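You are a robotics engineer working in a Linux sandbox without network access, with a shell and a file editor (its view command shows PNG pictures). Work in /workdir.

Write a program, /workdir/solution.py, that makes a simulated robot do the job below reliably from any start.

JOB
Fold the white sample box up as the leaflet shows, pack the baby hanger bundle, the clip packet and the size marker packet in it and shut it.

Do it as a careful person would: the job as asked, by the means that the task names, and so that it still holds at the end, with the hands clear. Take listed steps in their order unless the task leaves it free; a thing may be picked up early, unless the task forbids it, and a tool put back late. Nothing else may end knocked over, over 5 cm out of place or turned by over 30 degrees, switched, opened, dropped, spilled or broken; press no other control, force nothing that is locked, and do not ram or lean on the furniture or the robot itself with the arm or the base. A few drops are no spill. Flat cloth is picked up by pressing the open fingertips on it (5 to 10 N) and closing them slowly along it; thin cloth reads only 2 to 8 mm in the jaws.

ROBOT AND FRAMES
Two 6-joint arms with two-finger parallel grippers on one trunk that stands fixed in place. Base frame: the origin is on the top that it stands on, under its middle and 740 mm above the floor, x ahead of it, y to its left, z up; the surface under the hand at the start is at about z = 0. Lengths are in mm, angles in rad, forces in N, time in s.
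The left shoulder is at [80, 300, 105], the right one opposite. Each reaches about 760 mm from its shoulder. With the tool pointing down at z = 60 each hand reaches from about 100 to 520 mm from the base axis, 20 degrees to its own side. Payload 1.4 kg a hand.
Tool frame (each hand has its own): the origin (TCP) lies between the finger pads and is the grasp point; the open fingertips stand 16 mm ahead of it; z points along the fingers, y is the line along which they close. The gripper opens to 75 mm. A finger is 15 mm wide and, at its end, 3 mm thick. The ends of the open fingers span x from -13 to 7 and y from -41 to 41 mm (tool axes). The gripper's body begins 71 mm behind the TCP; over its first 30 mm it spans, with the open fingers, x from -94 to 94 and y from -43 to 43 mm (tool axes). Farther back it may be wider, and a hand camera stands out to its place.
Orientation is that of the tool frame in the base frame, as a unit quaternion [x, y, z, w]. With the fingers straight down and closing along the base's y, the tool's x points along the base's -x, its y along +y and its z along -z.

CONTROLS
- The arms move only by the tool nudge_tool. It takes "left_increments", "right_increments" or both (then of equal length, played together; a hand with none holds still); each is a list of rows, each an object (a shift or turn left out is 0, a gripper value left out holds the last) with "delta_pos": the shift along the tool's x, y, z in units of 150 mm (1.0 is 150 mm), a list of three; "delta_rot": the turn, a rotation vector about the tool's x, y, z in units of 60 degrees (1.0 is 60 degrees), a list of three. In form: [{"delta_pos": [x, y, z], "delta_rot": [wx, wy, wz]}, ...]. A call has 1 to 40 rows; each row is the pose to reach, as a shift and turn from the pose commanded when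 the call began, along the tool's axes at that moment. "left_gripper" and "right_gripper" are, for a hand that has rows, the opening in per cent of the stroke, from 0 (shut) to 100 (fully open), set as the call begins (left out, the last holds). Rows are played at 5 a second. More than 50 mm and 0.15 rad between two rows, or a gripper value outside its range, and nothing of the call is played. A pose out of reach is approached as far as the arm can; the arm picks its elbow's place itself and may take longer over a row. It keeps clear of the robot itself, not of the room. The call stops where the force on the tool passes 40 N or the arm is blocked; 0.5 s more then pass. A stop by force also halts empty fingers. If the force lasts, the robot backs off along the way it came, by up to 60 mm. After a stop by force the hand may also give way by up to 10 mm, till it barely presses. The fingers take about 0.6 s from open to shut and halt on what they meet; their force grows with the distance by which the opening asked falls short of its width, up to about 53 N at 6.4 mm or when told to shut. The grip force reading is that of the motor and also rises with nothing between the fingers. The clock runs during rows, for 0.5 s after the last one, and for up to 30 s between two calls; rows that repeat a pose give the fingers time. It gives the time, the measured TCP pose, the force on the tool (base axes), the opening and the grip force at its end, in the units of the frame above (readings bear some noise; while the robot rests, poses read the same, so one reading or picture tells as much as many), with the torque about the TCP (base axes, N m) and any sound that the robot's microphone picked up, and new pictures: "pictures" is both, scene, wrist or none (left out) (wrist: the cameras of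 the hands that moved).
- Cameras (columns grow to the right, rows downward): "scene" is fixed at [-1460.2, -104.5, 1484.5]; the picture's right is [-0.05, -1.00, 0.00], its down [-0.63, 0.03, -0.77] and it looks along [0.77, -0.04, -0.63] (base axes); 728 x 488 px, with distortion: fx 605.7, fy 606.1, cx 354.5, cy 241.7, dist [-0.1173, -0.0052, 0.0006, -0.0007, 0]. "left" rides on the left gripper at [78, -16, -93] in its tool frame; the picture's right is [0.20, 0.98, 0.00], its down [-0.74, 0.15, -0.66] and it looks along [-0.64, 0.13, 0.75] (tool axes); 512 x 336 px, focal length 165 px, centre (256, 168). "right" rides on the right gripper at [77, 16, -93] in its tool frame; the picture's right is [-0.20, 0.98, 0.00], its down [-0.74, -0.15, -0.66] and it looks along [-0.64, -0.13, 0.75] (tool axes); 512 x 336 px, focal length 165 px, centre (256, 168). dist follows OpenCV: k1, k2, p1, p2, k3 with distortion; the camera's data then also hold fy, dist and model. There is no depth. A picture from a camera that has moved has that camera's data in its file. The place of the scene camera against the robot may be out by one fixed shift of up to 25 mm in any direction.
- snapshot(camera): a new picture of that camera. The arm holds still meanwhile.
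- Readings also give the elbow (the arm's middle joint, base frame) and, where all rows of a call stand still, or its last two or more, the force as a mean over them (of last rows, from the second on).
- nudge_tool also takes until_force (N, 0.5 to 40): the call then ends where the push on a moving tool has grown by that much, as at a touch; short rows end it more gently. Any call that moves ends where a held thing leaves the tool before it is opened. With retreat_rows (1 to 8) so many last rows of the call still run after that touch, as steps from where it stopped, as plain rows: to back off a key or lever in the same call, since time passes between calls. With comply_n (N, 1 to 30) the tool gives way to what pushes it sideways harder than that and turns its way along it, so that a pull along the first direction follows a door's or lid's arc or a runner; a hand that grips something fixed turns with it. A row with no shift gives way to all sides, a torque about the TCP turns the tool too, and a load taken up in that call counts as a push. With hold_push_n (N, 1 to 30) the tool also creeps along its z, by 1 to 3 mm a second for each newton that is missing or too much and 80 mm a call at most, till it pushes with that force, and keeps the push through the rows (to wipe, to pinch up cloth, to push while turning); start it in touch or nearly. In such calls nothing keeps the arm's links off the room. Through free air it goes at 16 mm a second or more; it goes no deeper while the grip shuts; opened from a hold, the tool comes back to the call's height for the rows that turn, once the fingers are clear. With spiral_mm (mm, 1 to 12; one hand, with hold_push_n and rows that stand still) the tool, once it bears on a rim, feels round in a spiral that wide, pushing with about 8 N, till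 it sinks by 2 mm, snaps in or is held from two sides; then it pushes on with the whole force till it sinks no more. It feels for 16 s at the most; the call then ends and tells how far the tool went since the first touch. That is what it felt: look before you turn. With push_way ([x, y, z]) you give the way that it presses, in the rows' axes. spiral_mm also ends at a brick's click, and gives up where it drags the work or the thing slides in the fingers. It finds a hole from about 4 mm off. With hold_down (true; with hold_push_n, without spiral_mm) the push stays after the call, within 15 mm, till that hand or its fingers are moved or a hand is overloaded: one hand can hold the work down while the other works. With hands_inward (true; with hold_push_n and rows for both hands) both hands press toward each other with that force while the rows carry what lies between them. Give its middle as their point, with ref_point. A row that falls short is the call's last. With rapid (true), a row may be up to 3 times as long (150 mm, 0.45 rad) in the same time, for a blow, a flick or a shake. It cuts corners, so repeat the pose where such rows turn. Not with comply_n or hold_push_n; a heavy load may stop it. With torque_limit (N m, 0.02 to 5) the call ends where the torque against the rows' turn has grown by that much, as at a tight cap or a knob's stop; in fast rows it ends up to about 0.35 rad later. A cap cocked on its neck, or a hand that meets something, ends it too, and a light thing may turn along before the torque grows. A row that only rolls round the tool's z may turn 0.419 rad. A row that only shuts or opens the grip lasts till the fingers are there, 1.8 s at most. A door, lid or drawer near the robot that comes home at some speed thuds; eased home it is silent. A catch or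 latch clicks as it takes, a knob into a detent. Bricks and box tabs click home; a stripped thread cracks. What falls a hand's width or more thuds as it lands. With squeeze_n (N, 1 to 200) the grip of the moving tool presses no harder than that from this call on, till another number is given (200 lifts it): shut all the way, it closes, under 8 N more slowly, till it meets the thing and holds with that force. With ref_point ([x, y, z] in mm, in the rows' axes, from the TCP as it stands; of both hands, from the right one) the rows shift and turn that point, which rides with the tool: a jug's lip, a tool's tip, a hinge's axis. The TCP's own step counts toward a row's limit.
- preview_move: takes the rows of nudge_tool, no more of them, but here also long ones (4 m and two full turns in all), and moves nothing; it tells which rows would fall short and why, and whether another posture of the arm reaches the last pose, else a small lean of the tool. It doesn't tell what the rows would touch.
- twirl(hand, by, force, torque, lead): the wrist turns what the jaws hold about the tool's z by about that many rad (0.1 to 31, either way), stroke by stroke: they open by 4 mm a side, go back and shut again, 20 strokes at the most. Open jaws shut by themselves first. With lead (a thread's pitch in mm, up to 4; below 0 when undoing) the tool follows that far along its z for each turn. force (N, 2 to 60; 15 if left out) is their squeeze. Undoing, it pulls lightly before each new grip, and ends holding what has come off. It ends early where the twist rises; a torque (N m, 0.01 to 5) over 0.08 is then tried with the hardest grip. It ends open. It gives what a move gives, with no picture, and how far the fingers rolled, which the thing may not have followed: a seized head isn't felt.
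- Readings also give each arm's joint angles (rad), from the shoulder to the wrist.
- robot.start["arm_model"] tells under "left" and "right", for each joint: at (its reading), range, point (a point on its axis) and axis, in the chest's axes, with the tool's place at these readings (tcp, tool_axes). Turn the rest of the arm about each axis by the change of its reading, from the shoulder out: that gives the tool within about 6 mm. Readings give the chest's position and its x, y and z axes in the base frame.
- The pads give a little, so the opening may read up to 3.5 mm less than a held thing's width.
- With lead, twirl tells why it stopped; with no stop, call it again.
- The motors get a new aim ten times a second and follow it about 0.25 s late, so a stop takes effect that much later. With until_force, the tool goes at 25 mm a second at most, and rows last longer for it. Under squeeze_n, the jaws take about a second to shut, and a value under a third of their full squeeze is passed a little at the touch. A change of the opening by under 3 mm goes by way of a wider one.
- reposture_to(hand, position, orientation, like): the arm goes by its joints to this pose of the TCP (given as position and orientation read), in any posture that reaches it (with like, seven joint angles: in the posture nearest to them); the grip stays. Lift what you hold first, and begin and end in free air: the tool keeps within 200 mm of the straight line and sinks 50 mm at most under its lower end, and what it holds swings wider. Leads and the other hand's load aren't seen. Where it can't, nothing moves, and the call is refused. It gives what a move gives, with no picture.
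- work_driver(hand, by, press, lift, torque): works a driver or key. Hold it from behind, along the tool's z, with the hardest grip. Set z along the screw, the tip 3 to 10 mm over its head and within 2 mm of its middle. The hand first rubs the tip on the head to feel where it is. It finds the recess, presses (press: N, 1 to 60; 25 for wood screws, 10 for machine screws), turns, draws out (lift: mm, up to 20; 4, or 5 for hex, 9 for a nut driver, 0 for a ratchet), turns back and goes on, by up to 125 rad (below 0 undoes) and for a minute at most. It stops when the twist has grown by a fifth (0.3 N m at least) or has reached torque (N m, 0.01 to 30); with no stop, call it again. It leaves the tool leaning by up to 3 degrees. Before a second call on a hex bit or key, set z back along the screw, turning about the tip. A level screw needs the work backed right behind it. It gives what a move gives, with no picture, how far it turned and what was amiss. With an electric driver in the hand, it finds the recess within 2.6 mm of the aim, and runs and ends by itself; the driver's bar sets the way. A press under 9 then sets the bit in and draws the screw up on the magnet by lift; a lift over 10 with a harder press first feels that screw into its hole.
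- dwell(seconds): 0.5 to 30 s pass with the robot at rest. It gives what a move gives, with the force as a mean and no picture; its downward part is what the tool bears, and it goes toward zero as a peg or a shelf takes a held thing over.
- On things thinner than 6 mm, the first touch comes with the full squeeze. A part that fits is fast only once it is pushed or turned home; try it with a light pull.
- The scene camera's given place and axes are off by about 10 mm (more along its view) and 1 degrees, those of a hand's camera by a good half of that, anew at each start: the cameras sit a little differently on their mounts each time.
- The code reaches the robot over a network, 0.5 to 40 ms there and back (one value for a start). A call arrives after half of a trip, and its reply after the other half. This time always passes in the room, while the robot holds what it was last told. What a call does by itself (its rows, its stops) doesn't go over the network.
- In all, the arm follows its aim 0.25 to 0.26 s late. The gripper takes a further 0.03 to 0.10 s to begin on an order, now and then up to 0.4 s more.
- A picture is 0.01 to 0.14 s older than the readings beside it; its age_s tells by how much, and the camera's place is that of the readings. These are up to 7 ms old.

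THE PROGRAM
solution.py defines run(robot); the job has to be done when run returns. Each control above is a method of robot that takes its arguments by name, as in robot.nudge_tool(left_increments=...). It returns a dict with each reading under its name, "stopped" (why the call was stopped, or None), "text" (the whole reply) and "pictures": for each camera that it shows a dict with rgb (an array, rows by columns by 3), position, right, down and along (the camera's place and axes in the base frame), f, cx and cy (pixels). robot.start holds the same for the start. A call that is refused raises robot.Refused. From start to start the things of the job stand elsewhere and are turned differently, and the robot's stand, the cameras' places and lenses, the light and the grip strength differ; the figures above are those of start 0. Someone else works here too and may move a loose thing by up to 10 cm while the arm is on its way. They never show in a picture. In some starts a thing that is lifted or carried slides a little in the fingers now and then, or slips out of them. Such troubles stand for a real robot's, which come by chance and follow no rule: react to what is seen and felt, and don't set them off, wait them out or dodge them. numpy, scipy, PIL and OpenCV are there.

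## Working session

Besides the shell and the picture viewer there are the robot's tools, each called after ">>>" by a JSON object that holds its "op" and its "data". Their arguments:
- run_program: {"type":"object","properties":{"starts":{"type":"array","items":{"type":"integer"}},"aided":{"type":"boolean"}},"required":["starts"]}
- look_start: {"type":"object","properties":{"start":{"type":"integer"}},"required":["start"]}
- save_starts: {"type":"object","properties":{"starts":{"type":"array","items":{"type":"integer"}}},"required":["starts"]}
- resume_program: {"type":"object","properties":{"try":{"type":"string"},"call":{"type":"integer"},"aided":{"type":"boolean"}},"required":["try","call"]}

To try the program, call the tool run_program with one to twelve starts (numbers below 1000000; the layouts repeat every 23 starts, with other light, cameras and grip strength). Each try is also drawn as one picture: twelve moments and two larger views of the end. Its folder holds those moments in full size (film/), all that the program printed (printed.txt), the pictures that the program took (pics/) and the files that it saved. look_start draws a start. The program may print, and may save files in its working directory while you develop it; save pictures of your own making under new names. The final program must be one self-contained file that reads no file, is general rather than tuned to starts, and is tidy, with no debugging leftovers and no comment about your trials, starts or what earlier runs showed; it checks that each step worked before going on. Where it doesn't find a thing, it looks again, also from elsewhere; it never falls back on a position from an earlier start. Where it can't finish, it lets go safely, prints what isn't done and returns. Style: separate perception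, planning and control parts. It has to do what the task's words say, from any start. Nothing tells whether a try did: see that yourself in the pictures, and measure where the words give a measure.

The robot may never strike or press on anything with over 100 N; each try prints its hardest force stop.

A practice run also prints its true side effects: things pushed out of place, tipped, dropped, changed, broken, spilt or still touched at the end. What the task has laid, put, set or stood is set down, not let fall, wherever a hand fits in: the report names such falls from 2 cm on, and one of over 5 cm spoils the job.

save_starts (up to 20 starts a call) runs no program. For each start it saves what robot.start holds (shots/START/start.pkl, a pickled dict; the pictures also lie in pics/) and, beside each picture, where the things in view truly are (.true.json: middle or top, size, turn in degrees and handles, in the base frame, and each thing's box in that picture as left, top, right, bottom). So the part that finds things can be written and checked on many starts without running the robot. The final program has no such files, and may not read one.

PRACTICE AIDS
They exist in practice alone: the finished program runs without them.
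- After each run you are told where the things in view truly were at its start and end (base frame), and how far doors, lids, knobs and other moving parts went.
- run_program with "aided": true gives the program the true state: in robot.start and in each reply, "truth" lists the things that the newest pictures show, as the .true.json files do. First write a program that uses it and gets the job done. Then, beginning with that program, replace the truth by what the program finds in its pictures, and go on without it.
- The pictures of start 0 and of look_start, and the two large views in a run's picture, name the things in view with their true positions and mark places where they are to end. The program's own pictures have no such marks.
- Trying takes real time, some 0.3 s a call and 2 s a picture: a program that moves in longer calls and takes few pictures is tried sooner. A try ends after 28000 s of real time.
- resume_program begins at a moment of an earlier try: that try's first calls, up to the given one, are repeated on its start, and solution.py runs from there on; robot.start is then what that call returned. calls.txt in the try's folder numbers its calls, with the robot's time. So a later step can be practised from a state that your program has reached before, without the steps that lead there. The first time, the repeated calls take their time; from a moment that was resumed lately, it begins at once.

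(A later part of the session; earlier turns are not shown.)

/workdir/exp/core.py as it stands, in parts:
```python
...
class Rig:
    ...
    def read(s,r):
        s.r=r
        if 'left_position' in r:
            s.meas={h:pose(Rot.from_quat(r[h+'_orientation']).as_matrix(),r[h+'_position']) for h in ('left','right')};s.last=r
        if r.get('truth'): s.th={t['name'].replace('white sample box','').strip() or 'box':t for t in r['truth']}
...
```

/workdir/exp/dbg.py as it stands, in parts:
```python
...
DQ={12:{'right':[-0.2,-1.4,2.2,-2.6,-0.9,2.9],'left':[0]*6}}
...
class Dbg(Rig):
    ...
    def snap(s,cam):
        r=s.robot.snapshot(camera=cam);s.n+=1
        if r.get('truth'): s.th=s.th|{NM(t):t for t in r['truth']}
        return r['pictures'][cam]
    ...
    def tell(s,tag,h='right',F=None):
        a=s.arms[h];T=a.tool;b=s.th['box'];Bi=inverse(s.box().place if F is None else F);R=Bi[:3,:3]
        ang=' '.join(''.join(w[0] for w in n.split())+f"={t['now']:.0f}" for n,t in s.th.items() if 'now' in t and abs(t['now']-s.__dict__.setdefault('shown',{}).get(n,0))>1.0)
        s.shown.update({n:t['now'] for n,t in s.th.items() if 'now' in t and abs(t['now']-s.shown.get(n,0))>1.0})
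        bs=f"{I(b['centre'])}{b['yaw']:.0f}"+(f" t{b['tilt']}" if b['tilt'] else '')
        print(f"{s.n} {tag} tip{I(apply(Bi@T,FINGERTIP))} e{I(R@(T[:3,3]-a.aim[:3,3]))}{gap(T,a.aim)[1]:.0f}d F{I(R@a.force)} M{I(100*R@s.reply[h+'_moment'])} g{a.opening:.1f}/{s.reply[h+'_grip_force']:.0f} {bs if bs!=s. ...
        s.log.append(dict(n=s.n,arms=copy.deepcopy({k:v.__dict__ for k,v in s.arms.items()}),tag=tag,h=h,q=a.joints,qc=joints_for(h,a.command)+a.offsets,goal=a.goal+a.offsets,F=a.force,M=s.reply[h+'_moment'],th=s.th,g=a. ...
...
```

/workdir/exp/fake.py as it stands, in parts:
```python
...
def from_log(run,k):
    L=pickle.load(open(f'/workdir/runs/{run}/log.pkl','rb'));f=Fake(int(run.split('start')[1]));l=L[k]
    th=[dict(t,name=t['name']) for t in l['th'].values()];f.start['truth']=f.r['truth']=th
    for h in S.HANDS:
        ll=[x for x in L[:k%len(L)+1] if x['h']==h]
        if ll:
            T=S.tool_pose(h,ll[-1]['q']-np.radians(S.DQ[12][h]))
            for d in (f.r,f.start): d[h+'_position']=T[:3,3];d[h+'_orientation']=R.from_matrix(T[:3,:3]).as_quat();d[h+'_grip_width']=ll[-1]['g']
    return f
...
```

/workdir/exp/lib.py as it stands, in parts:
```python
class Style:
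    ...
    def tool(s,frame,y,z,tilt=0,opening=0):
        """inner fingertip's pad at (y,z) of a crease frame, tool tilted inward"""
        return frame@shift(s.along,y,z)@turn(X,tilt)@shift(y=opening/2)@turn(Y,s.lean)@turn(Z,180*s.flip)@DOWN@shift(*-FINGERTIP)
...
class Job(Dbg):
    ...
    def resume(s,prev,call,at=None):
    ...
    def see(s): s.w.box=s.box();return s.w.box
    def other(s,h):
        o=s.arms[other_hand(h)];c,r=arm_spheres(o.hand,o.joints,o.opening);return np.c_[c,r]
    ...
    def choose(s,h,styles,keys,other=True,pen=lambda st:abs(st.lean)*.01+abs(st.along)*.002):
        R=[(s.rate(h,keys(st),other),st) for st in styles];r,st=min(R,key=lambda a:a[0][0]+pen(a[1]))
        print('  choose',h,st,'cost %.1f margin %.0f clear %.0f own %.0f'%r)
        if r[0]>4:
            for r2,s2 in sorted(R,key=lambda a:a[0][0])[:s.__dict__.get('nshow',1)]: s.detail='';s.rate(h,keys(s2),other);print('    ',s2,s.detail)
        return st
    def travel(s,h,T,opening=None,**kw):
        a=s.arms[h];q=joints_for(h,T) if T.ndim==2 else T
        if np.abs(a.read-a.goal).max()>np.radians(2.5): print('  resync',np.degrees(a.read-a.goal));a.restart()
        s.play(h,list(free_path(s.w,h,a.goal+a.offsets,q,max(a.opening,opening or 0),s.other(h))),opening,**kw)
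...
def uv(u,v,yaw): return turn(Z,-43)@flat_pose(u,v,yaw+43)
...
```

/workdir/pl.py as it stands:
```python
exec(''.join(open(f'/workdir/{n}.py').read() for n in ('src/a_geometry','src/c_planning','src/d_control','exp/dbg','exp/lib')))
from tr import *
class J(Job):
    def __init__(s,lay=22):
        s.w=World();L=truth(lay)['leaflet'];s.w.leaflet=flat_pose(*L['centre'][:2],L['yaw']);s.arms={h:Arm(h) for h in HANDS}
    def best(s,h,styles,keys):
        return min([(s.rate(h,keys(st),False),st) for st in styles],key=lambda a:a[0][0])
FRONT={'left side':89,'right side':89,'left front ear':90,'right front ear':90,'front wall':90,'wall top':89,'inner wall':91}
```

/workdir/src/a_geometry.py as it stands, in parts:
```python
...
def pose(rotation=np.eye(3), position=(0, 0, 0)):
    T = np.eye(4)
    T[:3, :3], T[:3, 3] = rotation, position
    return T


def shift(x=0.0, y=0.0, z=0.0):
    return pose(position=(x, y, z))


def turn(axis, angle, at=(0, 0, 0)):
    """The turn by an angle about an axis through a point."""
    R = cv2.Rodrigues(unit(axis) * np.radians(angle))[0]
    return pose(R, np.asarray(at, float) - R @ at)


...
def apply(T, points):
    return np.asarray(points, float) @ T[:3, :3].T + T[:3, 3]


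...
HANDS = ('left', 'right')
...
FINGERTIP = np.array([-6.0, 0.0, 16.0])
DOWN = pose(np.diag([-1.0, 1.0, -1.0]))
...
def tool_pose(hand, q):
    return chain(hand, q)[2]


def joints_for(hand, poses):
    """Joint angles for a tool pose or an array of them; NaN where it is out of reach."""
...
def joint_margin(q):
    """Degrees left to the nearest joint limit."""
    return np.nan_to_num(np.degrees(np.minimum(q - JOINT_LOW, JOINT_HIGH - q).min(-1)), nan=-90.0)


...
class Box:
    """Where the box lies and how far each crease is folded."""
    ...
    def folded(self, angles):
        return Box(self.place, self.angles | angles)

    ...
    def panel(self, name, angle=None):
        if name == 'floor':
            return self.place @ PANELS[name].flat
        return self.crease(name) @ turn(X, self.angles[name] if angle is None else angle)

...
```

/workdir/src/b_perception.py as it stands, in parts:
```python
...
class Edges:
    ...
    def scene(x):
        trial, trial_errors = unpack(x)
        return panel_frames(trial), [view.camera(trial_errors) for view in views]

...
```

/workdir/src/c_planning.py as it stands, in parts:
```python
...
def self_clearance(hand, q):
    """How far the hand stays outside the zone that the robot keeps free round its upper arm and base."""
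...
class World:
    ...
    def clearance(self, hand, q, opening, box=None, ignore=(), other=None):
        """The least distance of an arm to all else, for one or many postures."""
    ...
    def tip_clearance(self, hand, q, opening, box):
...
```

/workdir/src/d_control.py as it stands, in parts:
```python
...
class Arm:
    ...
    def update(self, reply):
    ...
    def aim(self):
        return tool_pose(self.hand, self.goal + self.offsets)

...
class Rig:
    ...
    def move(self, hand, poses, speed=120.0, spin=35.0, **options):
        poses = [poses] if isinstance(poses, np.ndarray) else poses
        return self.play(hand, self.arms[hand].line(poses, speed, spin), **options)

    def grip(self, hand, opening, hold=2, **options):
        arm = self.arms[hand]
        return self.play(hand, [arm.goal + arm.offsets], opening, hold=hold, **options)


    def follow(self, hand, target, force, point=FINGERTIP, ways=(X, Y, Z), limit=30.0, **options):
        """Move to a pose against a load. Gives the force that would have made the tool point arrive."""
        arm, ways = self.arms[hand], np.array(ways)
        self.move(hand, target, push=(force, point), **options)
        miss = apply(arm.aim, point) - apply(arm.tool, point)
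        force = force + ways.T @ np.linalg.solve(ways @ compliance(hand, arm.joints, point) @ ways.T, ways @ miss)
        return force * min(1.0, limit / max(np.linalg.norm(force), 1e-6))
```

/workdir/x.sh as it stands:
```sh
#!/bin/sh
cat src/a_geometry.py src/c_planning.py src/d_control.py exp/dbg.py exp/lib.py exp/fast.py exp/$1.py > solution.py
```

>>> {"op": "resume_program", "data": {"try": "051_start12", "call": 433, "aided": true}}

```text
start 12: the program ran to its end; ended at 1039 s after 36 calls; force stops 0; side effects: samples front is still touched; samples inner is still touched; picture: runs/052_start12/film.png
truly, at the start (base frame, mm): white sample box middle [320.0, -315.0, 2.0], turned 53.0 degrees; baby hanger bundle middle [210.0, 102.0, 8.0], turned 49.0 degrees; white sample box inside top [319.0, -314.0, 3.0], turned 53.0 degrees; clip packet middle [310.0, 314.0, 9.0], turned -21.0 degrees; size marker packet middle [537.0, -549.0, 9.0], turned -139.0 degrees; white sample box right side middle [405.0, -203.0, 2.0], turned to 0.0 degrees (shut 90.0, open 0.0); white sample box front wall middle [417.0, -388.0, 2.0], turned to -0.0 degrees (shut 90.0, open 0.0); white sample box right front ear middle [499.0, -274.0, 2.0], turned to -0.0 degrees (shut 90.0, open 0.0); white sample box wall top middle [443.0, -408.0, 2.0], turned to -0.0 degrees (shut 90.0, open 0.0); white sample box inner wall middle [468.0, -427.0, 2.0], turned to -0.0 degrees (shut 90.0, open 0.0); white sample box back wall middle [224.0, -242.0, 2.0], turned to -0.0 degrees (shut 90.0, open 0.0); white sample box right back ear middle [311.0, -132.0, 2.0], turned to 0.0 degrees (shut 90.0, open 0.0); leaflet middle [572.0, -137.0, 133.0], turned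 -34.0 degrees; white sample box left side middle [236.0, -427.0, 2.0], turned to 0.0 degrees (shut 90.0, open 0.0); white sample box left front ear middle [330.0, -498.0, 2.0], turned to -0.0 degrees (shut 90.0, open 0.0); white sample box left back ear middle [142.0, -356.0, 2.0], turned to 0.0 degrees (shut 90.0, open 0.0)
truly, at the end (base frame, mm): white sample box middle [339.0, -369.0, 4.0], turned 30.0 degrees; baby hanger bundle middle [210.0, 102.0, 8.0], turned 49.0 degrees; white sample box inside top [338.0, -367.0, 5.0], turned 30.0 degrees; clip packet middle [310.0, 314.0, 9.0], turned -21.0 degrees; size marker packet middle [559.0, -602.0, 9.0], turned -133.0 degrees; white sample box inner wall middle [382.0, -442.0, 34.0], turned to 95.1 degrees (shut 90.0, open 0.0); white sample box front wall middle [385.0, -448.0, 33.0], turned to 89.6 degrees (shut 90.0, open 0.0); white sample box wall top middle [383.0, -445.0, 62.0], turned to 85.4 degrees (shut 90.0, open 0.0); white sample box right side middle [436.0, -312.0, 33.0], turned to 89.1 degrees (shut 90.0, open 0.0); white sample box left side middle [242.0, -425.0, 33.0], turned to 89.1 degrees (shut 90.0, open 0.0); white sample box right back ear middle [365.0, -249.0, 33.0], turned to 85.2 degrees (shut 90.0, open 0.0); white sample box left back ear middle [222.0, -332.0, 33.0], turned to 85.9 degrees (shut 90.0, open 0.0); white sample box back wall middle [280.0, -268.0, 19.0], turned to 31.5 degrees (shut 90.0, open 0.0); white sample box lid middle [230.0, -182.0, 78.0], turned to -1.0 degrees (shut 90.0, open 0.0); white sample box right lid wing middle [327.0, -135.0, 99.0], turned to 89.7 degrees (shut 90.0, open 0.0); white sample box left lid wing middle [144.0, -242.0, 99.0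], turned to 94.7 degrees (shut 90.0, open 0.0)
truly, parts that move: white sample box right side turns from 90 (shut) to 0 (open) degrees: 0 at the start, 0 to 90.1 on the way, 89.1 at the end; white sample box front wall turns from 90 (shut) to 0 (open) degrees: -0 at the start, -0 to 90.4 on the way, 89.6 at the end; white sample box right front ear turns from 90 (shut) to 0 (open) degrees: -0 at the start, -0 to -0 on the way, -0 at the end; white sample box wall top turns from 90 (shut) to 0 (open) degrees: -0 at the start, -0 to 88.4 on the way, 85.4 at the end; white sample box inner wall turns from 90 (shut) to 0 (open) degrees: -0 at the start, -0 to 95.1 on the way, 95.1 at the end; white sample box back wall turns from 90 (shut) to 0 (open) degrees: -0 at the start, -0.5 to 86.3 on the way, 31.5 at the end; white sample box right back ear turns from 90 (shut) to 0 (open) degrees: 0 at the start, 0 to 89.3 on the way, 85.2 at the end; white sample box left side turns from 90 (shut) to 0 (open) degrees: 0 at the start, 0 to 89.5 on the way, 89.1 at the end
434 s tip[-112 -33 79] e[2 -7 -3]2d F[0 0 -3] M[-7 3 -6] g24.2/0 [411 -446 2]30 ls=89 lfe=90 lbe=85 wt=88 iw=92 fw=90 rs=90 rbe=81 llw=95 rlw=90 rfe=90
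  choose right (s-30 l0 f0) cost 0.3 margin 17 clear 9 own 37
   t0 -2.7 cop 0.92 Fz 24
   t0 -2.0 cop -0.25 Fz 23
439 pinch tip[-31 342 -3] e[-1 -3 -5]1d F[3 1 22] M[-54 1 5] g49.4/14 [410 -445 2]30 
440 lift tip[-32 341 6] e[-2 -2 -6]1d F[-2 2 23] M[-67 -30 0] g47.4/14  t=23
441 roll tip[-31 338 14] e[-1 -2 -4]2d F[-2 4 21] M[-50 -15 16] g46.4/14  t=42
442 roll tip[-32 332 21] e[-2 -1 -2]1d F[-2 4 21] M[-21 -19 11] g45.9/14  t=63
445 out tip[-29 353 60] e[1 1 -3]2d F[-4 -2 -3] M[2 -5 5] g69.8/0 [412 -447 2]30 t=32
   t0 0.0 cop -0.94 Fz 22
449 pinch tip[-29 339 -2] e[1 2 -5]0d F[1 1 19] M[-43 -17 5] g41.5/11  t=34
450 roll tip[-29 332 2] e[1 -10 -8]3d F[-1 -1 22] M[-45 -24 -6] g25.7/5  t=75
451 roll tip[-29 324 3] e[1 -8 -9]3d F[-2 4 20] M[-95 -41 -12] g12.0/14  t=112
452 back tip[-29 318 0] e[1 0 -2]1d F[-3 -1 7] M[2 -4 16] g2.6/17 [414 -441 2]31 t=78
454 out tip[-26 328 60] e[3 -3 -4]2d F[0 1 -2] M[-2 -6 -9] g26.7/0 [418 -446 2]31 t=58
  choose right ('front wall', (s-25 l15 f1)) cost 0.8 margin 5 clear 14 own 21
457 grip tip[23 -91 28] e[-1 -2 -7]0d F[5 -8 2] M[3 21 0] g8.8/50 [418 -445 2]31 iw=93
458 carried tip[24 -89 27] e[1 -3 -8]1d F[3 -7 1] M[0 -1 9] g8.8/50 [392 -419 2]30 
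459 tilt15 tip[24 -84 59] e[-4 14 -21]5d F[3 -4 3] M[24 -9 8] g8.8/50 [374 -398 21]30 t9 bw=6 l=4
460 tilt30 tip[22 -74 97] e[-2 17 -23]6d F[3 -3 3] M[57 -16 13] g8.8/50 [366 -381 43]31 t22 bw=15 l=7
461 tilt45 tip[22 -58 131] e[-2 13 -19]5d F[1 -3 4] M[60 -22 16] g8.8/50 [359 -369 62]32 t37 rs=89 rbe=84 bw=31 l=6
462 tilt60 tip[21 -36 156] e[4 7 -16]5d F[2 0 6] M[88 -12 37] g8.7/50 [358 -353 75]34 t53 rbe=87 bw=53 lbe=87 l=0
463 tilt75 tip[19 -10 174] e[5 2 -8]3d F[0 2 6] M[65 10 -3] g8.8/50 [354 -337 88]34 t70 bw=70 rbe=88 lbe=88
464 tilt88 tip[18 13 178] e[2 1 -3]1d F[1 3 8] M[44 2 4] g8.9/50 [345 -323 93]32 t86 bw=86 rbe=89 lbe=89
465 held tip[17 14 178] e[2 2 -3]1d F[0 2 7] M[38 2 -4] g8.9/50 [346 -323 93]32 t86 
467 down tip[21 -90 33] e[2 -5 -3]2d F[-4 5 -3] M[-17 3 -8] g8.8/50 [396 -419 5]30 t1 iw=95 wt=86 bw=32
468 carried tip[23 -88 28] e[0 -3 -7]1d F[3 -6 0] M[-6 1 4] g8.8/50 [339 -369 4]30 
469 end tip[23 -88 28] e[0 -3 -7]1d F[3 -6 0] M[-6 1 4] g8.8/50  rbe=85 lbe=86
```

```bash
cd /workdir
ls runs/052_start12/pics; cat mont.py; python3 -c "
from PIL import Image
import glob
fs=sorted(glob.glob('runs/052_start12/pics/*scene.png'))[-2:]
ims=[Image.open(f).crop((330,90,600,300)).resize((810,630),Image.LANCZOS) for f in fs]
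m=Image.new('RGB',(1620,630));[m.paste(im,(810*i,0)) for i,im in enumerate(ims)];m.save('v/a.png')"
```

```text
507_scene.json
507_scene.png
540_scene.json
540_scene.png
543_scene.json
543_scene.png
import sys,cv2,numpy as np
def mont(files,out,cols=3,w=None,labels=None):
    ims=[cv2.imread(f) if isinstance(f,str) else f for f in files]
    if w: ims=[cv2.resize(i,(w,int(i.shape[0]*w/i.shape[1])),interpolation=cv2.INTER_AREA if w<i.shape[1] else cv2.INTER_CUBIC) for i in ims]
    H=max(i.shape[0] for i in ims);W=max(i.shape[1] for i in ims)
    rows=(len(ims)+cols-1)//cols
    o=np.zeros((rows*H,cols*W,3),np.uint8)
    for k,i in enumerate(ims):
        r,c=divmod(k,cols);o[r*H:r*H+i.shape[0],c*W:c*W+i.shape[1]]=i
        l=labels[k] if labels else (files[k].split('/')[-1] if isinstance(files[k],str) else str(k))
        cv2.putText(o,l,(c*W+4,r*H+14),0,0.5,(0,255,255),1)
    cv2.imwrite(out,o)
if __name__=='__main__':
    mont(sys.argv[4:],sys.argv[1],int(sys.argv[2]),int(sys.argv[3]) or None)
```

View /workdir/v/a.png

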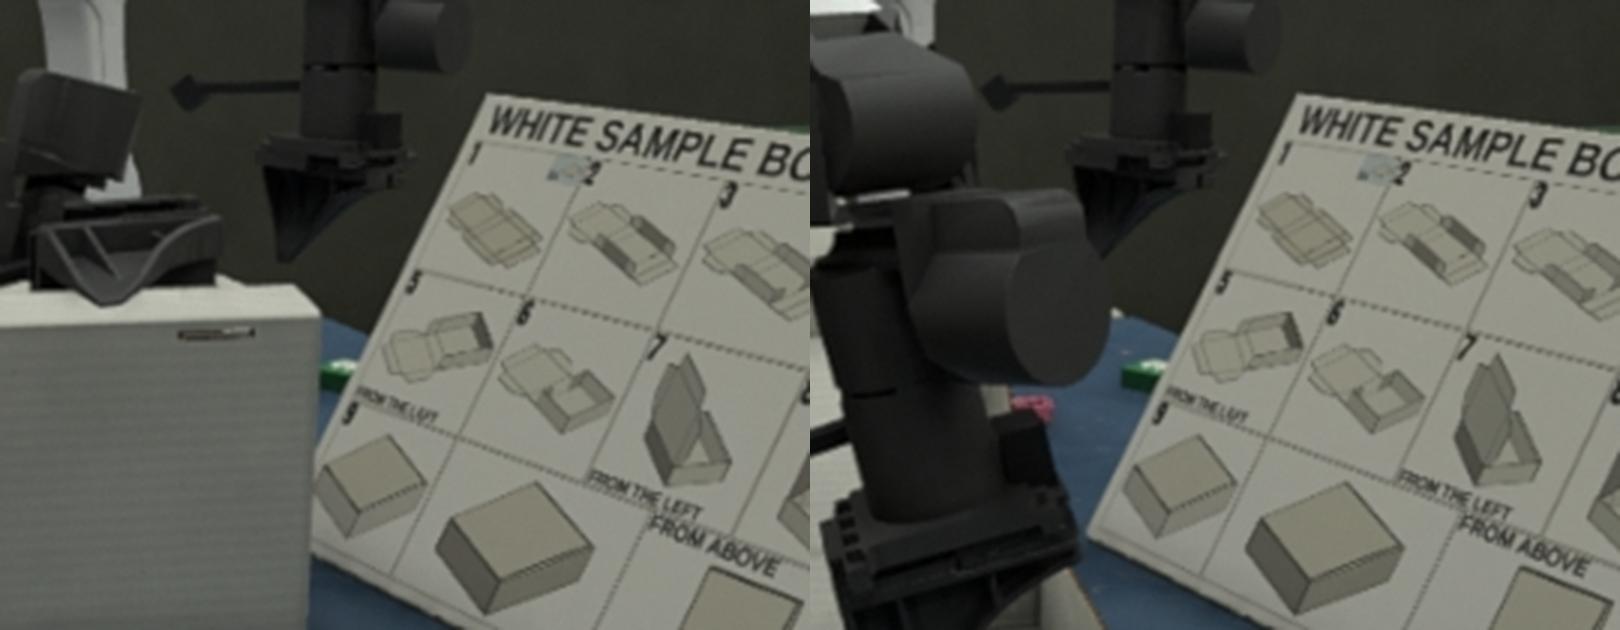

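View /workdir/runs/052_start12/pics/543_scene.png

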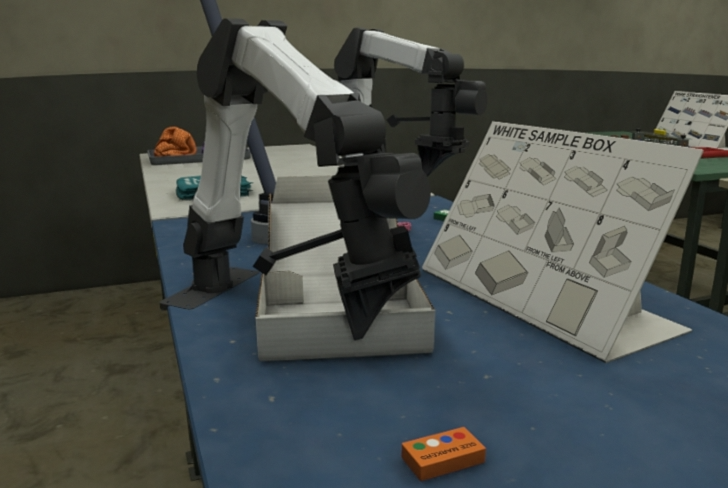

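```bash
cd /workdir && cat src/b_perception.py && cat t1.py pt.py t2.py tr.py
```

```text
# ======================================================================================
# Perception: pictures and the calibration of the hands' cameras
# ======================================================================================

FINGER_CORNERS = np.array([(x, y, z) for x, z, thick in ((-7, 16, 3), (7, 8, 3), (7, -55, 24), (-90, -67, 24))
                           for y in (0, thick)], float)
SEEN_TIP = (-6.5, 1.5, 16.0)
# Expected size of the errors: joint offsets (degrees), then the camera mount's turn (degrees) and shift (mm).
CALIBRATION_SPREAD = np.array([1.5] * 3 + [2.0] * 3 + [0.6] * 3 + [3.0] * 3)


def small_motion(values):
    return pose(cv2.Rodrigues(np.radians(values[:3]))[0], values[3:6])


class View:
    """A picture with its camera; for a hand's camera also the joint angles that were read."""

    def __init__(self, picture, hand=None, joints=None, opening=0.0):
        self.hand, self.joints, self.opening = hand, joints, opening
        self.rgb = picture['rgb'].astype(np.float32)
        self.size = np.array(self.rgb.shape[1::-1])
        self.focal = np.array([picture['f'], picture.get('fy', picture['f'])])
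        self.centre = np.array([picture['cx'], picture['cy']]) - 0.5
        self.radial = np.array(picture.get('dist', np.zeros(2)))[:2]
        axes = np.stack([picture['right'], picture['down'], picture['along']], 1)
        self.given = pose(Rotation.from_matrix(axes).as_matrix(), picture['position'])
        self.free = np.ones(self.rgb.shape[:2], np.uint8)
        self.screens = np.zeros((0, 4))
        if hand:
            self.mount = inverse(tool_pose(hand, joints)) @ self.given
            self.hide_gripper(opening)
        self.off_table = self.rgb[..., 0] - 0.45 * self.rgb[..., 2]

    def hide_gripper(self, opening):
        for side in (1, -1):
            pixels = self.project(self.mount, (FINGER_CORNERS + (0, opening / 2, 0)) * (1, side, 1))[0]
            cv2.fillConvexPoly(self.free, cv2.convexHull(pixels.astype(np.int32)), 0)
        cv2.rectangle(self.free, (110, 262), (402, 336), 0, -1)
        self.free = cv2.erode(self.free, cv2.getStructuringElement(cv2.MORPH_ELLIPSE, (27, 27)))

    def camera(self, errors):
        """The true pose of the camera, given the errors of each hand."""
        if not self.hand:
            return self.given
        error = errors[self.hand]
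        return tool_pose(self.hand, self.joints + np.radians(error[:6])) @ self.mount @ small_motion(error[6:])

    def project(self, camera, points):
        local = (points - camera[:3, 3]) @ camera[:3, :3]
        flat = local[..., :2] / np.maximum(local[..., 2:], 1.0)
        if self.radial.any():
            squared = np.minimum((flat ** 2).sum(-1, keepdims=True), 1.0)
            flat = flat * (1 + self.radial[0] * squared + self.radial[1] * squared ** 2)
        return flat * self.focal + self.centre, local[..., 2]

    def rays(self, camera, pixels):
        flat = seen = (np.asarray(pixels, float) - self.centre) / self.focal
        for _ in range(5 if self.radial.any() else 0):
            squared = (flat ** 2).sum(-1, keepdims=True)
            flat = seen / (1 + self.radial[0] * squared + self.radial[1] * squared ** 2)
        return unit(np.concatenate([flat, np.ones_like(flat[..., :1])], -1)) @ camera[:3, :3].T

    def usable(self, pixels, depth, border=6):
        inside = (depth > 15) & (pixels > border).all(-1) & (pixels < self.size - 1 - border).all(-1)
        index = np.where(inside[..., None], pixels, 0).astype(int)
        return inside & (self.free[index[..., 1], index[..., 0]] > 0)

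    def screened(self, camera, rays):
        """Which rays meet a part of the robot."""
        offsets = self.screens[:, :3] - camera[:3, 3]
        along = rays @ offsets.T
        return ((along > 0) & ((offsets ** 2).sum(1) - along ** 2 < self.screens[:, 3] ** 2)).any(-1)


def sample(image, pixels):
    flat = pixels.reshape(len(pixels), -1, 2).astype(np.float32)
    values = cv2.remap(image, flat, None, cv2.INTER_LINEAR, borderMode=cv2.BORDER_REPLICATE)
    return values.reshape(pixels.shape[:-1] + image.shape[2:])


def visible_fingertips(opening):
    return np.array([(SEEN_TIP[0], side * (opening / 2 + SEEN_TIP[1]), SEEN_TIP[2]) for side in (1, -1)])


def find_fingertips(views, zoom=4, half=24):
    """The pixels of the two open fingertips, which are dark in all views of a hand; NaN where unclear."""
    view = views[0]
    brightest = np.max([each.rgb[..., 2] for each in views], 0)
    found = []
    for tip in visible_fingertips(view.opening):
        expected, behind = view.project(view.mount, np.array([tip, tip + (10, 3 * np.sign(tip[1]), -20)]))[0]
        corner = expected.astype(int) - half
        patch = brightest[corner[1]:corner[1] + 2 * half, corner[0]:corner[0] + 2 * half]
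        patch = cv2.resize(patch, None, fx=zoom, fy=zoom, interpolation=cv2.INTER_CUBIC)
        dark, bright = np.percentile(patch, (3, 60))
        labels = ndimage.label(patch < (dark + bright) / 2)[0]
        rows, columns = np.nonzero(labels == np.bincount(labels.ravel(), minlength=2)[1:].argmax() + 1)
        pixels = (np.c_[columns, rows] + 0.5) / zoom - 0.5 + corner
        pixel = np.full(2, np.nan)
        if bright > 1.5 * dark and 60 < len(pixels) / zoom ** 2 < 900:
            way = unit(expected - behind)
            ahead = pixels @ way
            pixel = pixels[ahead > ahead.max() - 2.5].mean(0) + 1.1 * way
        found.append(pixel if np.linalg.norm(pixel - expected) < 18 else np.full(2, np.nan))
    return np.array(found)


# ======================================================================================
# Perception: the edges of the box
# ======================================================================================

PANEL_NAMES = list(PANELS)


def panel_edges(name):
    """Start, end and outward normal of each edge of a panel, in its crease frame."""
    starts = PANELS[name].outline
    ends = np.roll(starts, -1, 0)
    normals = unit(np.cross(ends - starts, Z))
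    return starts, ends, normals * np.sign(((starts - starts.mean(0)) * normals).sum(1))[:, None]


def make_edge_marks(spacing=5.0):
    """Points along the panels' edges: panel, point, outward normal, and whether the flutes show there."""
    marks = []
    flat = Box(np.eye(4)).panels()
    for index, name in enumerate(PANEL_NAMES):
        for start, end, normal in zip(*panel_edges(name)):
            count = int(np.linalg.norm(end - start) / spacing)
            for share in (np.arange(1, count) / max(count, 1)):
                point = start + share * (end - start)
                beyond = apply(flat[name], point + 0.6 * normal)[None]
                crease = any(panel_holds(other, apply(inverse(flat[other]), beyond))[0] for other in PANELS)
                if not (name == 'inner wall' and 40 < abs(point[0]) < 85 and normal[1] > 0.9):
                    fluted = not crease and abs(flat[name][0, :3] @ normal) > 0.8
                    marks.append((index, *point, *normal, fluted))
    marks = np.array(marks)
    return marks[:, 0].astype(int), marks[:, 1:4], marks[:, 4:7], marks[:, 7] > 0


def panel_planes(name):
    starts, _, normals = panel_edges(name)
    return np.vstack([normals, Z, -Z]), np.r_[(starts * normals).sum(1), CARD / 2, CARD / 2]


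PANEL_PLANES = {name: panel_planes(name) for name in PANELS}


def panel_holds(name, points):
    normals, limits = PANEL_PLANES[name]
    return (points @ normals.T <= limits).all(-1)


MARK_PANEL, MARK_POINT, MARK_NORMAL, MARK_FLUTED = make_edge_marks()


def panel_depths(frames, origin, rays):
    """How far each ray goes till it meets each panel."""
    depths = []
    for name, frame in zip(PANEL_NAMES, frames):
        normals, limits = PANEL_PLANES[name]
        normals = normals @ frame[:3, :3].T
        slopes = rays @ normals.T
        reach = (limits - normals @ (origin - frame[:3, 3])) / np.where(slopes == 0, 1e-9, slopes)
        enter = np.where(slopes < 0, reach, 0).max(1)
        depths.append(np.where(enter < np.where(slopes >= 0, reach, np.inf).min(1), enter, np.inf))
    return np.stack(depths, 1)


def panel_frames(box):
    frames = box.panels()
    return np.array([frames[name] for name in PANEL_NAMES])


def placed(frames, panels, points):
    return np.einsum('nij,nj->ni', frames[panels, :3, :3], points) + frames[panels, :3, 3]


class Edges:
    """The edges of the box that a view should show: outlines against the table, and fluted rims on card."""

    def __init__(self, view, camera, frames, leaflet=None, panels=None):
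        marks = np.arange(len(MARK_PANEL)) if panels is None else np.flatnonzero(np.isin(MARK_PANEL, panels))
        middles = placed(frames, MARK_PANEL[marks], MARK_POINT[marks])
        pixels, depth = view.project(camera, middles)
        keep = view.usable(pixels, depth)
        marks, middles, pixels, depth = marks[keep], middles[keep], pixels[keep], depth[keep]
        panel, axes, eye = MARK_PANEL[marks], frames[MARK_PANEL[marks], :3, :3], camera[:3, 3]
        outward, face = np.einsum('nij,nj->ni', axes, MARK_NORMAL[marks]), axes[:, :, 2]
        tangent = view.project(camera, middles + np.cross(outward, face))[0] - pixels
        normal = unit(tangent[:, ::-1] * (1, -1) + 1e-9)

        def across(step):
            return ((view.project(camera, middles + step)[0] - pixels) * normal).sum(1)

        normal *= np.where(across(outward) < 0, -1, 1)[:, None]
        half = across(face * CARD / 2)
        rim = np.abs(half)[:, None]
        rays = view.rays(camera, pixels)
        distance = np.linalg.norm(middles - eye, axis=1)
        front = panel_depths(frames, eye, rays)
        front[np.arange(len(marks)), panel] = np.inf
        behind = panel_depths(frames, eye, view.rays(camera, pixels + (rim + 3) * normal)).min(1)
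        clear = (front.min(1) > distance - 4) & ~view.screened(camera, rays)
        outline = np.isinf(behind) & (across(20 * outward) + 2 * rim[:, 0] > 3)
        if leaflet is not None:
            beyond = middles[:, None] + rays[:, None] * np.arange(0, 400, 25)[:, None]
            outline &= ((leaflet_distance(beyond, leaflet) > 20) | (beyond[..., 2] < -20)).all(1)
        fluted = (~np.isinf(behind) & (behind > distance + 8) & MARK_FLUTED[marks] & (rim[:, 0] > 0.6)
                  & ((outward * rays).sum(1) < -0.3))
        keep = clear & (outline | fluted)
        shifts = np.where(outline, np.sign(half) * CARD / 2, 0)
        self.view, self.panel, self.outline = view, panel[keep], outline[keep]
        self.points = (MARK_POINT[marks] + shifts[:, None] * Z)[keep]
        self.pixels = (pixels + (rim * normal) * outline[:, None])[keep]
        self.normals, self.rim, self.scale = normal[keep], rim[keep], view.focal[0] / depth[keep]

    def profiles(self, reach):
        """How much the picture looks like each edge, at steps across it."""
        steps = np.arange(-reach, reach + 0.01, 0.25)

        def along(image, offset):
            return sample(image, self.pixels[:, None] + (steps + offset)[..., None] * self.normals[:, None])

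        card, blue = self.view.off_table, np.ascontiguousarray(self.view.rgb[..., 2])
        inner, outer = along(card, -1.5), along(card, 1.5)
        contrast = (inner - outer) / (np.abs(inner) + np.abs(outer) + 14)
        slope = along(card, -0.75) - along(card, 0.75)
        dark = along(blue, -self.rim / 2) + along(blue, self.rim / 2)
        flank = 2 * np.minimum(along(blue, -self.rim - 2), along(blue, self.rim + 2))
        ridge = 1.6 * (flank - dark) / (flank + 20)
        outline = self.outline[:, None]
        return steps, np.where(outline, contrast, ridge), np.where(outline, slope, ridge)

    def match(self, reach):
        """Find each edge within a reach (pixels) of where it should be."""
        self.found, self.misses = np.zeros(len(self.panel), bool), np.zeros(len(self.panel))
        if len(self.panel):
            steps, likeness, sharpness = self.profiles(reach + 1)
            best = (likeness * (1 - 0.3 * (steps / (reach + 1)) ** 2)).argmax(1)
            weights = np.where(np.abs(steps - steps[best][:, None]) <= 1.5, np.maximum(sharpness, 0), 0)
            weights = np.maximum(weights - 0.6 * weights.max(1, keepdims=True), 0) + 1e-9
            self.misses = weights @ steps / weights.sum(1)
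            self.found = (likeness.max(1) > 0.3) & (np.abs(self.misses) < reach + 0.5)
        self.targets = self.pixels + self.misses[:, None] * self.normals
        return self

    def residuals(self, camera, frames):
        pixels = self.view.project(camera, placed(frames, self.panel, self.points))[0]
        return ((pixels - self.targets) * self.normals).sum(1)[self.found]


def fit_box(views, box, errors, leaflet, creases=(), hands=(), reaches=(12, 8, 5, 3, 2), place_spread=30.0):
    """Fit the box's place, some creases and, if asked, the errors of some hands to the views."""
    creases = list(creases)
    first = 3 + len(creases)
    start = np.r_[np.zeros(3), [box.angles[name] for name in creases], *[errors[hand] for hand in hands]]
    centre = np.r_[start[:first], np.zeros(12 * len(hands))]
    spread = np.r_[place_spread, place_spread, place_spread / 3, [15.0] * len(creases),
                   *[CALIBRATION_SPREAD for _ in hands]]

    def unpack(x):
        return (Box(box.place @ flat_pose(*x[:3]), box.angles | dict(zip(creases, x[3:first]))),
                errors | {hand: x[first + 12 * k:first + 12 * k + 12] for k, hand in enumerate(hands)})

    def scene(x):
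        trial, trial_errors = unpack(x)
        return panel_frames(trial), [view.camera(trial_errors) for view in views]

    def residuals(frames, cameras):
        return np.concatenate([edges.residuals(camera, frames) for edges, camera in zip(seen, cameras)])

    x = start
    for reach in reaches:
        frames, cameras = scene(x)
        seen = [Edges(view, camera, frames, leaflet).match(reach) for view, camera in zip(views, cameras)]
        values = residuals(frames, cameras)
        slopes = []
        for k, step in enumerate(0.02 * np.eye(len(x))):
            trial, trial_errors = unpack(x + step)
            moved = ((panel_frames(trial), cameras) if k < first else
                     (frames, [view.camera(trial_errors) for view in views]))
            slopes.append((residuals(*moved) - values) / 0.02)
        slopes, step = np.array(slopes).T, np.zeros(len(x))
        for width in np.geomspace(reach / 1.5, max(reach / 5, 0.6), 6):
            weights = 0.25 / (1 + ((values + slopes @ step) / width) ** 2) ** 2
            information = slopes.T @ (slopes * weights[:, None]) + np.diag(spread ** -2.0)
            step = -np.linalg.solve(information, slopes.T @ (values * weights) + (x - centre) / spread ** 2)
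        x = x + step
    frames, cameras = scene(x)
    seen = [Edges(view, camera, frames, leaflet).match(2) for view, camera in zip(views, cameras)]
    return Fit(*unpack(x), seen, dict(zip(['x', 'y', 'yaw'] + creases, np.sqrt(np.diag(np.linalg.inv(information))))))


class Fit:
    """A fitted box, the errors of the hands, how uncertain each value is and how well the pictures agree."""

    def __init__(self, box, errors, seen, doubt):
        self.box, self.errors, self.seen, self.doubt = box, errors, seen, doubt
        self.panel = np.concatenate([edges.panel for edges in seen])
        self.agrees = np.concatenate([edges.found for edges in seen])

    def agreement(self, names=PANEL_NAMES):
        """The share of the expected edge points of these panels that the pictures show."""
        chosen = np.isin(self.panel, [PANEL_NAMES.index(name) for name in names])
        return self.agrees[chosen].sum() / (chosen.sum() + 3)
exec(open('/workdir/pt.py').read())
for run in ('012_start12','012_start13','012_start35'):
    L=pickle.load(open(f'runs/{run}/log.pkl','rb'))[:26];b=L[0]['truth']['box'];B=Box(flat_pose(*b['centre'][:2],b['yaw']))
    V=[View(e['pics']['right'],'right',joints_for('right',e['meas']['right']),e['last']['right_grip_width']) for e in L]
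    for VV in (V,V[::2],V[1::2],V[::4]):
        t=time.time();f=fit_box(VV,B.moved(B.place@flat_pose(5,-5,1)),{'right':np.zeros(12)},None,hands=['right'],reaches=(25,18,12,8,5,3,2,2))
        E=inverse(B.place)@f.box.place
        print(run,len(VV),'%.1fs'%(time.time()-t),E[:2,3],round(yaw_of(E),1),f.errors['right'],round(f.agreement(),2),np.median(np.abs(np.concatenate([e.misses[e.found] for e in f.seen]))).round(2),np.mean(np.concatenate([e.misses[e.found] for e in f.seen])).round(2))
mont([draw(e) for e in f.seen[:4]],'v/a.png',2)
# perception test helpers
import sys,pickle,time;sys.path.insert(0,'/workdir')
exec(''.join(open(f'/workdir/src/{n}.py').read() for n in ('a_geometry','b_perception','c_planning')))
from mont import mont
np.set_printoptions(suppress=True,precision=1,linewidth=200)
def draw(e):
    im=(e.view.rgb[...,::-1]*np.where(e.view.free>0,1,.6)[...,None]).astype(np.uint8).copy()
    for p,f,o in zip(e.pixels,e.found,e.outline): cv2.circle(im,tuple(p.round().astype(int).tolist()),1,((0,255,0) if o else (255,255,0)) if f else (0,0,255),-1)
    return im
exec(open('/workdir/pt.py').read())
D=[]
for run in ('012_start12','012_start13','012_start35'):
    L=pickle.load(open(f'runs/{run}/log.pkl','rb'))[:26];b=L[0]['truth']['box'];B=Box(flat_pose(*b['centre'][:2],b['yaw']))
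    V=[View(e['pics']['right'],'right',joints_for('right',e['meas']['right']),e['last']['right_grip_width']) for e in L]
    f=fit_box(V,B,{'right':np.zeros(12)},None,hands=['right'],reaches=(25,18,12,8,5,3,2,2));O=[v for v in V if v.opening>70];v=O[0]
    D.append((v,v.mount@small_motion(f.errors['right'][6:]),find_fingertips(O)));print([round(o.opening,1) for o in O])
def res(x,D): return np.concatenate([(v.project(C,np.array([(x[0],s*(37.5+x[1]),x[2]) for s in (1,-1)]))[0]-p).ravel() for v,C,p in D])
r=least_squares(res,[7,1.5,8],args=(D,));print(r.x,r.fun)
for d in D: r=least_squares(res,[7,1.5,8],args=([d],));print(r.x,r.fun)
im=np.max([o.rgb for o in O],0)[120:200,180:340,::-1].astype(np.uint8);im=cv2.resize(im,None,fx=6,fy=6,interpolation=cv2.INTER_CUBIC)
for p in D[-1][2]: cv2.circle(im,tuple(((p-(180,120)+.5)*6).astype(int).tolist()),2,(0,0,255),-1)
cv2.imwrite('v/a.png',im)
import json,pickle,numpy as np
def truth(i):
    th={}
    for c in ('scene','left','right'):
        for t in json.load(open(f'/workdir/shots/{i}/pics/000_{c}.true.json'))['things']: th[t['name']]=t
    return th
def start(i): return pickle.load(open(f'/workdir/shots/{i}/start.pkl','rb'))
```

```bash
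cd /workdir && cat >> exp/lib.py <<'E'
def pointing(place,p,pitch,yaw,roll):
    return pose(place[:3,:3],p)@turn(Z,yaw)@turn(X,pitch-90)@turn(Z,roll-90)@DOWN@shift(*-FINGERTIP)
def lid_state(b,a): return b.folded({'back wall':min(a,90),'lid':max(a-90,0)})
def push_lid(s):
    b=s.see();a0=b.angles['back wall'];h='left';A=s.arms[h];P=b.place
    def T(o,a,off=1.5):
        x,yaw,roll,s0,s1,p0,p1=o;k=np.clip((a-a0)/(160-a0),0,1);bb=lid_state(b,a)
        return pointing(P,apply(bb.panel('lid'),(x,np.interp(a,(a0,90),(s0,s1)),-off)),p0+(p1-p0)*k**1.5,yaw,roll)
    keys=lambda o:[(T(o,a0,25),0,b)]+[(T(o,a),0,lid_state(b,a)) for a in (a0,50,70,90,115,140,160)]
    o=s.choose(h,[(x,y,r,s0,s1,p0,p1) for x in (0,30,60) for y in (0,-15) for r in (-90,90) for s0,s1 in ((150,150),(130,130),(110,110),(150,120)) for p0 in (-10,0,10) for p1 in (40,55)],keys,pen=lambda o:o[0]*.005+(o[3]!=o[4])*.3)
    s.travel(h,T(o,a0,25),0,squeeze_n=200);s.tell('behind',h);F=np.zeros(3)
    def go(angles,F):
        for a in angles:
            n=lid_state(b,a).panel('lid')[:3,2]
            F=s.follow(h,T(o,a),n*np.dot(F,n),ways=(n,),speed=90,limit=5,hold=1);s.tell(f'lid{a}',h);print('    F',P[:3,:3].T@F)
        return F
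    F=go((a0+5,50,65,80,92,104,116),F);s.snap('scene')
    R=s.arms['right'];s.grip('right',30,hold=1);s.move('right',[R.aim@shift(z=-38),shift(*(-P[:3,1]*90))@R.aim@shift(z=-45)]);s.tell('away')
    F=go((128,140,150,157),F);s.snap('scene')
E
cat > exp/x25.py <<'E'
def main(robot):
    g=Job(robot);g.resume('052_start12',469);h='right';A=g.arms[h];s=g;g.tell('s')
    push_lid(s);s.tell('end')
E
./x.sh x25 && python3 exp/fake.py 052_start12 -1 2>&1 | tail -20
```

```text
  choose left (0, 0, -90, 150, 150, -10, 40) cost 1090.0 margin -90 clear -99 own -99
     (0, 0, -90, 150, 150, -10, 40) 
  resync [ 14.6  30.  -31.5   1.9  -0.7  -6. ]
FAIL no free path for the left arm
sim 0 cpu 15.731027364730835
```

```bash
cd /workdir && cat > p6.py <<'E'
exec(open('pl.py').read());exec(open('exp/fast.py').read())
g=J(12);BE=FRONT|{'left back ear':85,'right back ear':85,'left lid wing':90,'right lid wing':90,'tuck':58,'back wall':31}
for pl in ((500,-35,30),(450,-20,30),(420,0,40)):
  P=uv(*pl);b=Box(P,BE);print(pl)
  for a in (31,50,70,90,115,140,160):
    bb=lid_state(b,a);O=list(itertools.product((0,40),(110,130,150),(-15,0,15,30,45,60),(0,-15,-30),(-90,90)))
    T=np.array([pointing(P,apply(bb.panel('lid'),(x,s,-1.5)),p,y,r) for x,s,p,y,r in O]);q=joints_for('left',T);m=joint_margin(q);c=np.minimum(m,.6*g.w.clearance('left',q,0,bb))
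    print(a,(c>3).sum(),[(round(c[k]),O[k]) for k in np.argsort(-c)[:4]],'pitch',sorted({O[k][2] for k in np.flatnonzero(c>3)}),'s',sorted({O[k][1] for k in np.flatnonzero(c>3)}))
E
python3 p6.py
```

```text
(500, -35, 30)
31 4 [(5, (0, 150, 0, 0, -90)), (4, (0, 130, 0, 0, -90)), (4, (0, 110, 0, 0, -90)), (3, (40, 150, 0, -15, 90))] pitch [0] s [110, 130, 150]
50 60 [(11, (0, 110, 0, 0, 90)), (11, (40, 150, 0, 0, 90)), (11, (0, 150, 0, 0, 90)), (11, (0, 130, 0, 0, 90))] pitch [0, 15, 30] s [110, 130, 150]
70 130 [(14, (40, 150, 0, 0, 90)), (14, (0, 130, 0, 0, 90)), (14, (0, 150, 0, 0, 90)), (14, (40, 110, 0, 0, 90))] pitch [-15, 0, 15, 30, 45] s [110, 130, 150]
90 153 [(16, (40, 150, 0, 0, 90)), (16, (0, 110, 0, 0, -90)), (16, (0, 150, 0, 0, -90)), (16, (40, 110, 0, 0, 90))] pitch [-15, 0, 15, 30, 45] s [110, 130, 150]
115 128 [(16, (40, 150, 30, 0, 90)), (16, (0, 150, 30, 0, 90)), (16, (0, 130, 30, 0, -90)), (16, (40, 130, 30, 0, -90))] pitch [-15, 0, 15, 30] s [110, 130, 150]
140 73 [(14, (0, 110, 30, 0, 90)), (14, (40, 110, 30, 0, 90)), (14, (40, 110, 30, 0, -90)), (13, (0, 110, 30, -15, -90))] pitch [0, 15, 30] s [110, 130, 150]
160 33 [(11, (0, 110, 30, 0, 90)), (11, (40, 110, 30, 0, 90)), (10, (40, 110, 30, -15, -90)), (10, (0, 110, 30, -15, -90))] pitch [15, 30] s [110, 130, 150]
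(450, -20, 30)
31 0 [(3, (0, 150, 15, 0, -90)), (1, (40, 130, 15, 0, -90)), (1, (0, 130, 15, 0, -90)), (0, (0, 150, 30, 0, -90))] pitch [] s []
50 62 [(11, (0, 110, 0, 0, -90)), (11, (0, 150, 0, 0, -90)), (11, (40, 130, 0, 0, -90)), (11, (40, 110, 0, 0, -90))] pitch [0, 15, 30] s [110, 130, 150]
70 105 [(14, (0, 110, 0, 0, 90)), (14, (0, 150, 0, 0, 90)), (14, (0, 130, 0, 0, -90)), (14, (0, 110, 0, 0, -90))] pitch [0, 15, 30, 45] s [110, 130, 150]
90 161 [(16, (40, 150, 0, 0, 90)), (16, (40, 150, 0, 0, -90)), (16, (40, 110, 0, 0, 90)), (16, (40, 130, 0, 0, 90))] pitch [-15, 0, 15, 30, 45, 60] s [110, 130, 150]
115 156 [(16, (0, 150, 30, 0, -90)), (16, (0, 150, 30, 0, 90)), (16, (0, 130, 30, 0, 90)), (16, (40, 110, 30, 0, -90))] pitch [-15, 0, 15, 30, 45] s [110, 130, 150]
140 107 [(15, (40, 110, 45, 0, 90)), (15, (40, 110, 45, -15, -90)), (14, (0, 150, 30, 0, 90)), (14, (40, 130, 30, 0, -90))] pitch [0, 15, 30, 45] s [110, 130, 150]
160 70 [(12, (40, 110, 45, -15, -90)), (11, (0, 110, 30, 0, -90)), (11, (40, 110, 30, 0, 90)), (11, (0, 150, 30, 0, 90))] pitch [15, 30, 45] s [110, 130, 150]
(420, 0, 40)
31 0 [(3, (40, 150, 15, 0, -90)), (1, (40, 130, 15, 0, -90)), (0, (40, 150, 30, 0, 90)), (0, (40, 150, 30, 0, -90))] pitch [] s []
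50 41 [(11, (40, 130, 0, 0, -90)), (9, (0, 110, 0, -15, -90)), (9, (40, 110, 0, 0, -90)), (9, (40, 150, 0, 0, -90))] pitch [0, 15, 30] s [110, 130, 150]
70 110 [(14, (0, 150, 0, 0, 90)), (14, (40, 130, 0, 0, 90)), (14, (0, 110, 0, 0, -90)), (14, (0, 130, 0, 0, 90))] pitch [0, 15, 30, 45] s [110, 130, 150]
90 163 [(16, (40, 130, 0, 0, 90)), (16, (40, 110, 0, 0, 90)), (16, (0, 130, 0, 0, -90)), (16, (0, 110, 0, 0, -90))] pitch [-15, 0, 15, 30, 45, 60] s [110, 130, 150]
115 172 [(16, (0, 150, 30, 0, 90)), (16, (0, 130, 30, 0, 90)), (16, (40, 110, 30, 0, 90)), (16, (40, 130, 30, 0, 90))] pitch [-15, 0, 15, 30, 45, 60] s [110, 130, 150]
140 131 [(16, (40, 150, 45, 0, 90)), (16, (0, 110, 45, 0, -90)), (16, (40, 110, 45, 0, 90)), (16, (40, 110, 45, 0, -90))] pitch [0, 15, 30, 45] s [110, 130, 150]
160 92 [(14, (0, 110, 45, 0, 90)), (14, (0, 130, 45, 0, 90)), (14, (40, 110, 45, 0, 90)), (14, (40, 130, 45, 0, 90))] pitch [15, 30, 45] s [110, 130, 150]
```

```bash
cd /workdir && python3 - <<'E'
s=open('exp/lib.py').read()
s=s.replace("keys=lambda o:[(T(o,a0,25),0,b)]+[(T(o,a),0,lid_state(b,a)) for a in (a0,50,70,90,115,140,160)]","keys=lambda o:[(T(o,a0,22),0,b)]+[(T(o,a),0,lid_state(b,a),['lid','tuck']) for a in (a0,50,70,90,115,140,157)]")
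s=s.replace("for x in (0,30,60) for y in (0,-15) for r in (-90,90) for s0,s1 in ((150,150),(130,130),(110,110),(150,120)) for p0 in (-10,0,10) for p1 in (40,55)]","for x in (0,30) for y in (0,-10) for r in (-90,90) for s0,s1 in ((130,130),(110,110),(140,115)) for p0 in (0,8) for p1 in (20,30)]").replace("T(o,a0,25)","T(o,a0,22)")
open('exp/lib.py','w').write(s)
s=open('exp/fake.py').read()
s=s.replace("""        ll=[x for x in L[:k%len(L)+1] if x['h']==h]
        if ll:
            T=S.tool_pose(h,ll[-1]['q']-np.radians(S.DQ[12][h]))
            for d in (f.r,f.start): d[h+'_position']=T[:3,3];d[h+'_orientation']=R.from_matrix(T[:3,:3]).as_quat();d[h+'_grip_width']=ll[-1]['g']""","""        a=l['arms'][h];T=S.tool_pose(h,a['read'])
        for d in (f.r,f.start): d[h+'_position']=T[:3,3];d[h+'_orientation']=R.from_matrix(T[:3,:3]).as_quat();d[h+'_grip_width']=a['opening']""")
open('exp/fake.py','w').write(s)
E
./x.sh x25 && python3 exp/fake.py 052_start12 -1 2>&1 | tail -20
```

```text
  choose left (0, 0, -90, 110, 110, 8, 20) cost 0.0 margin 17 clear 23 own 44
FAIL no free path for the left arm
sim 0 cpu 9.984329223632812
```

```bash
cd /workdir && cat > p7.py <<'E'
exec(open('pl.py').read())
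L=pickle.load(open('runs/052_start12/log.pkl','rb'))[-1]
g=J(12);g.th=L['th'];b=g.see()
for h in HANDS: g.arms[h].__dict__.update(L['arms'][h])
A=g.arms['left'];print(np.degrees(A.joints),A.tool[:3,3])
T=pointing(b.place,apply(b.panel('lid'),(0,110,-22)),8,0,-90);q=joints_for('left',T);print(np.degrees(q),T[:3,3])
o=g.other('left')
print(g.w.clearance('left',np.array([A.joints,q]),0,b,other=o),g.w.tip_clearance('left',np.array([A.joints,q]),0,b))
for d in (20,40,60,80,120,160):
    qq=joints_for('left',T@shift(z=-d));print(d,np.degrees(qq),g.w.clearance('left',qq,0,b,other=o),self_clearance('left',qq))
E
python3 p7.py
```

```text
[-15.   -5.2 109.   76.2  -0.1   5.2] [257.6 250.9 128. ]
[-84.3  28.6 141.6 -71.5  24.1  86.4] [ 212.8 -138.4   71. ]
[41.3 21.7] [112.   19.1]
20 [-85.8  25.9 146.  -73.1  25.6  86.1] 11.812201395581454 29.897149444047784
40 [-87.6  23.2 150.3 -74.4  27.3  85.8] 5.605459492079206 17.163856470385014
60 [-89.5  20.3 154.4 -75.5  29.2  85.5] 3.9360372134443367 4.874506813793886
80 [-91.8  17.3 158.3 -76.3  31.4  85.1] -6.942598173066557 -6.942598173066557
120 [-97.3  10.7 165.6 -76.4  36.9  84. ] -28.924160697173676 -28.924160697173676
160 [-104.6    2.5  172.   -73.3   44.1   82.2] -47.913609165143725 -47.913609165143725
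```

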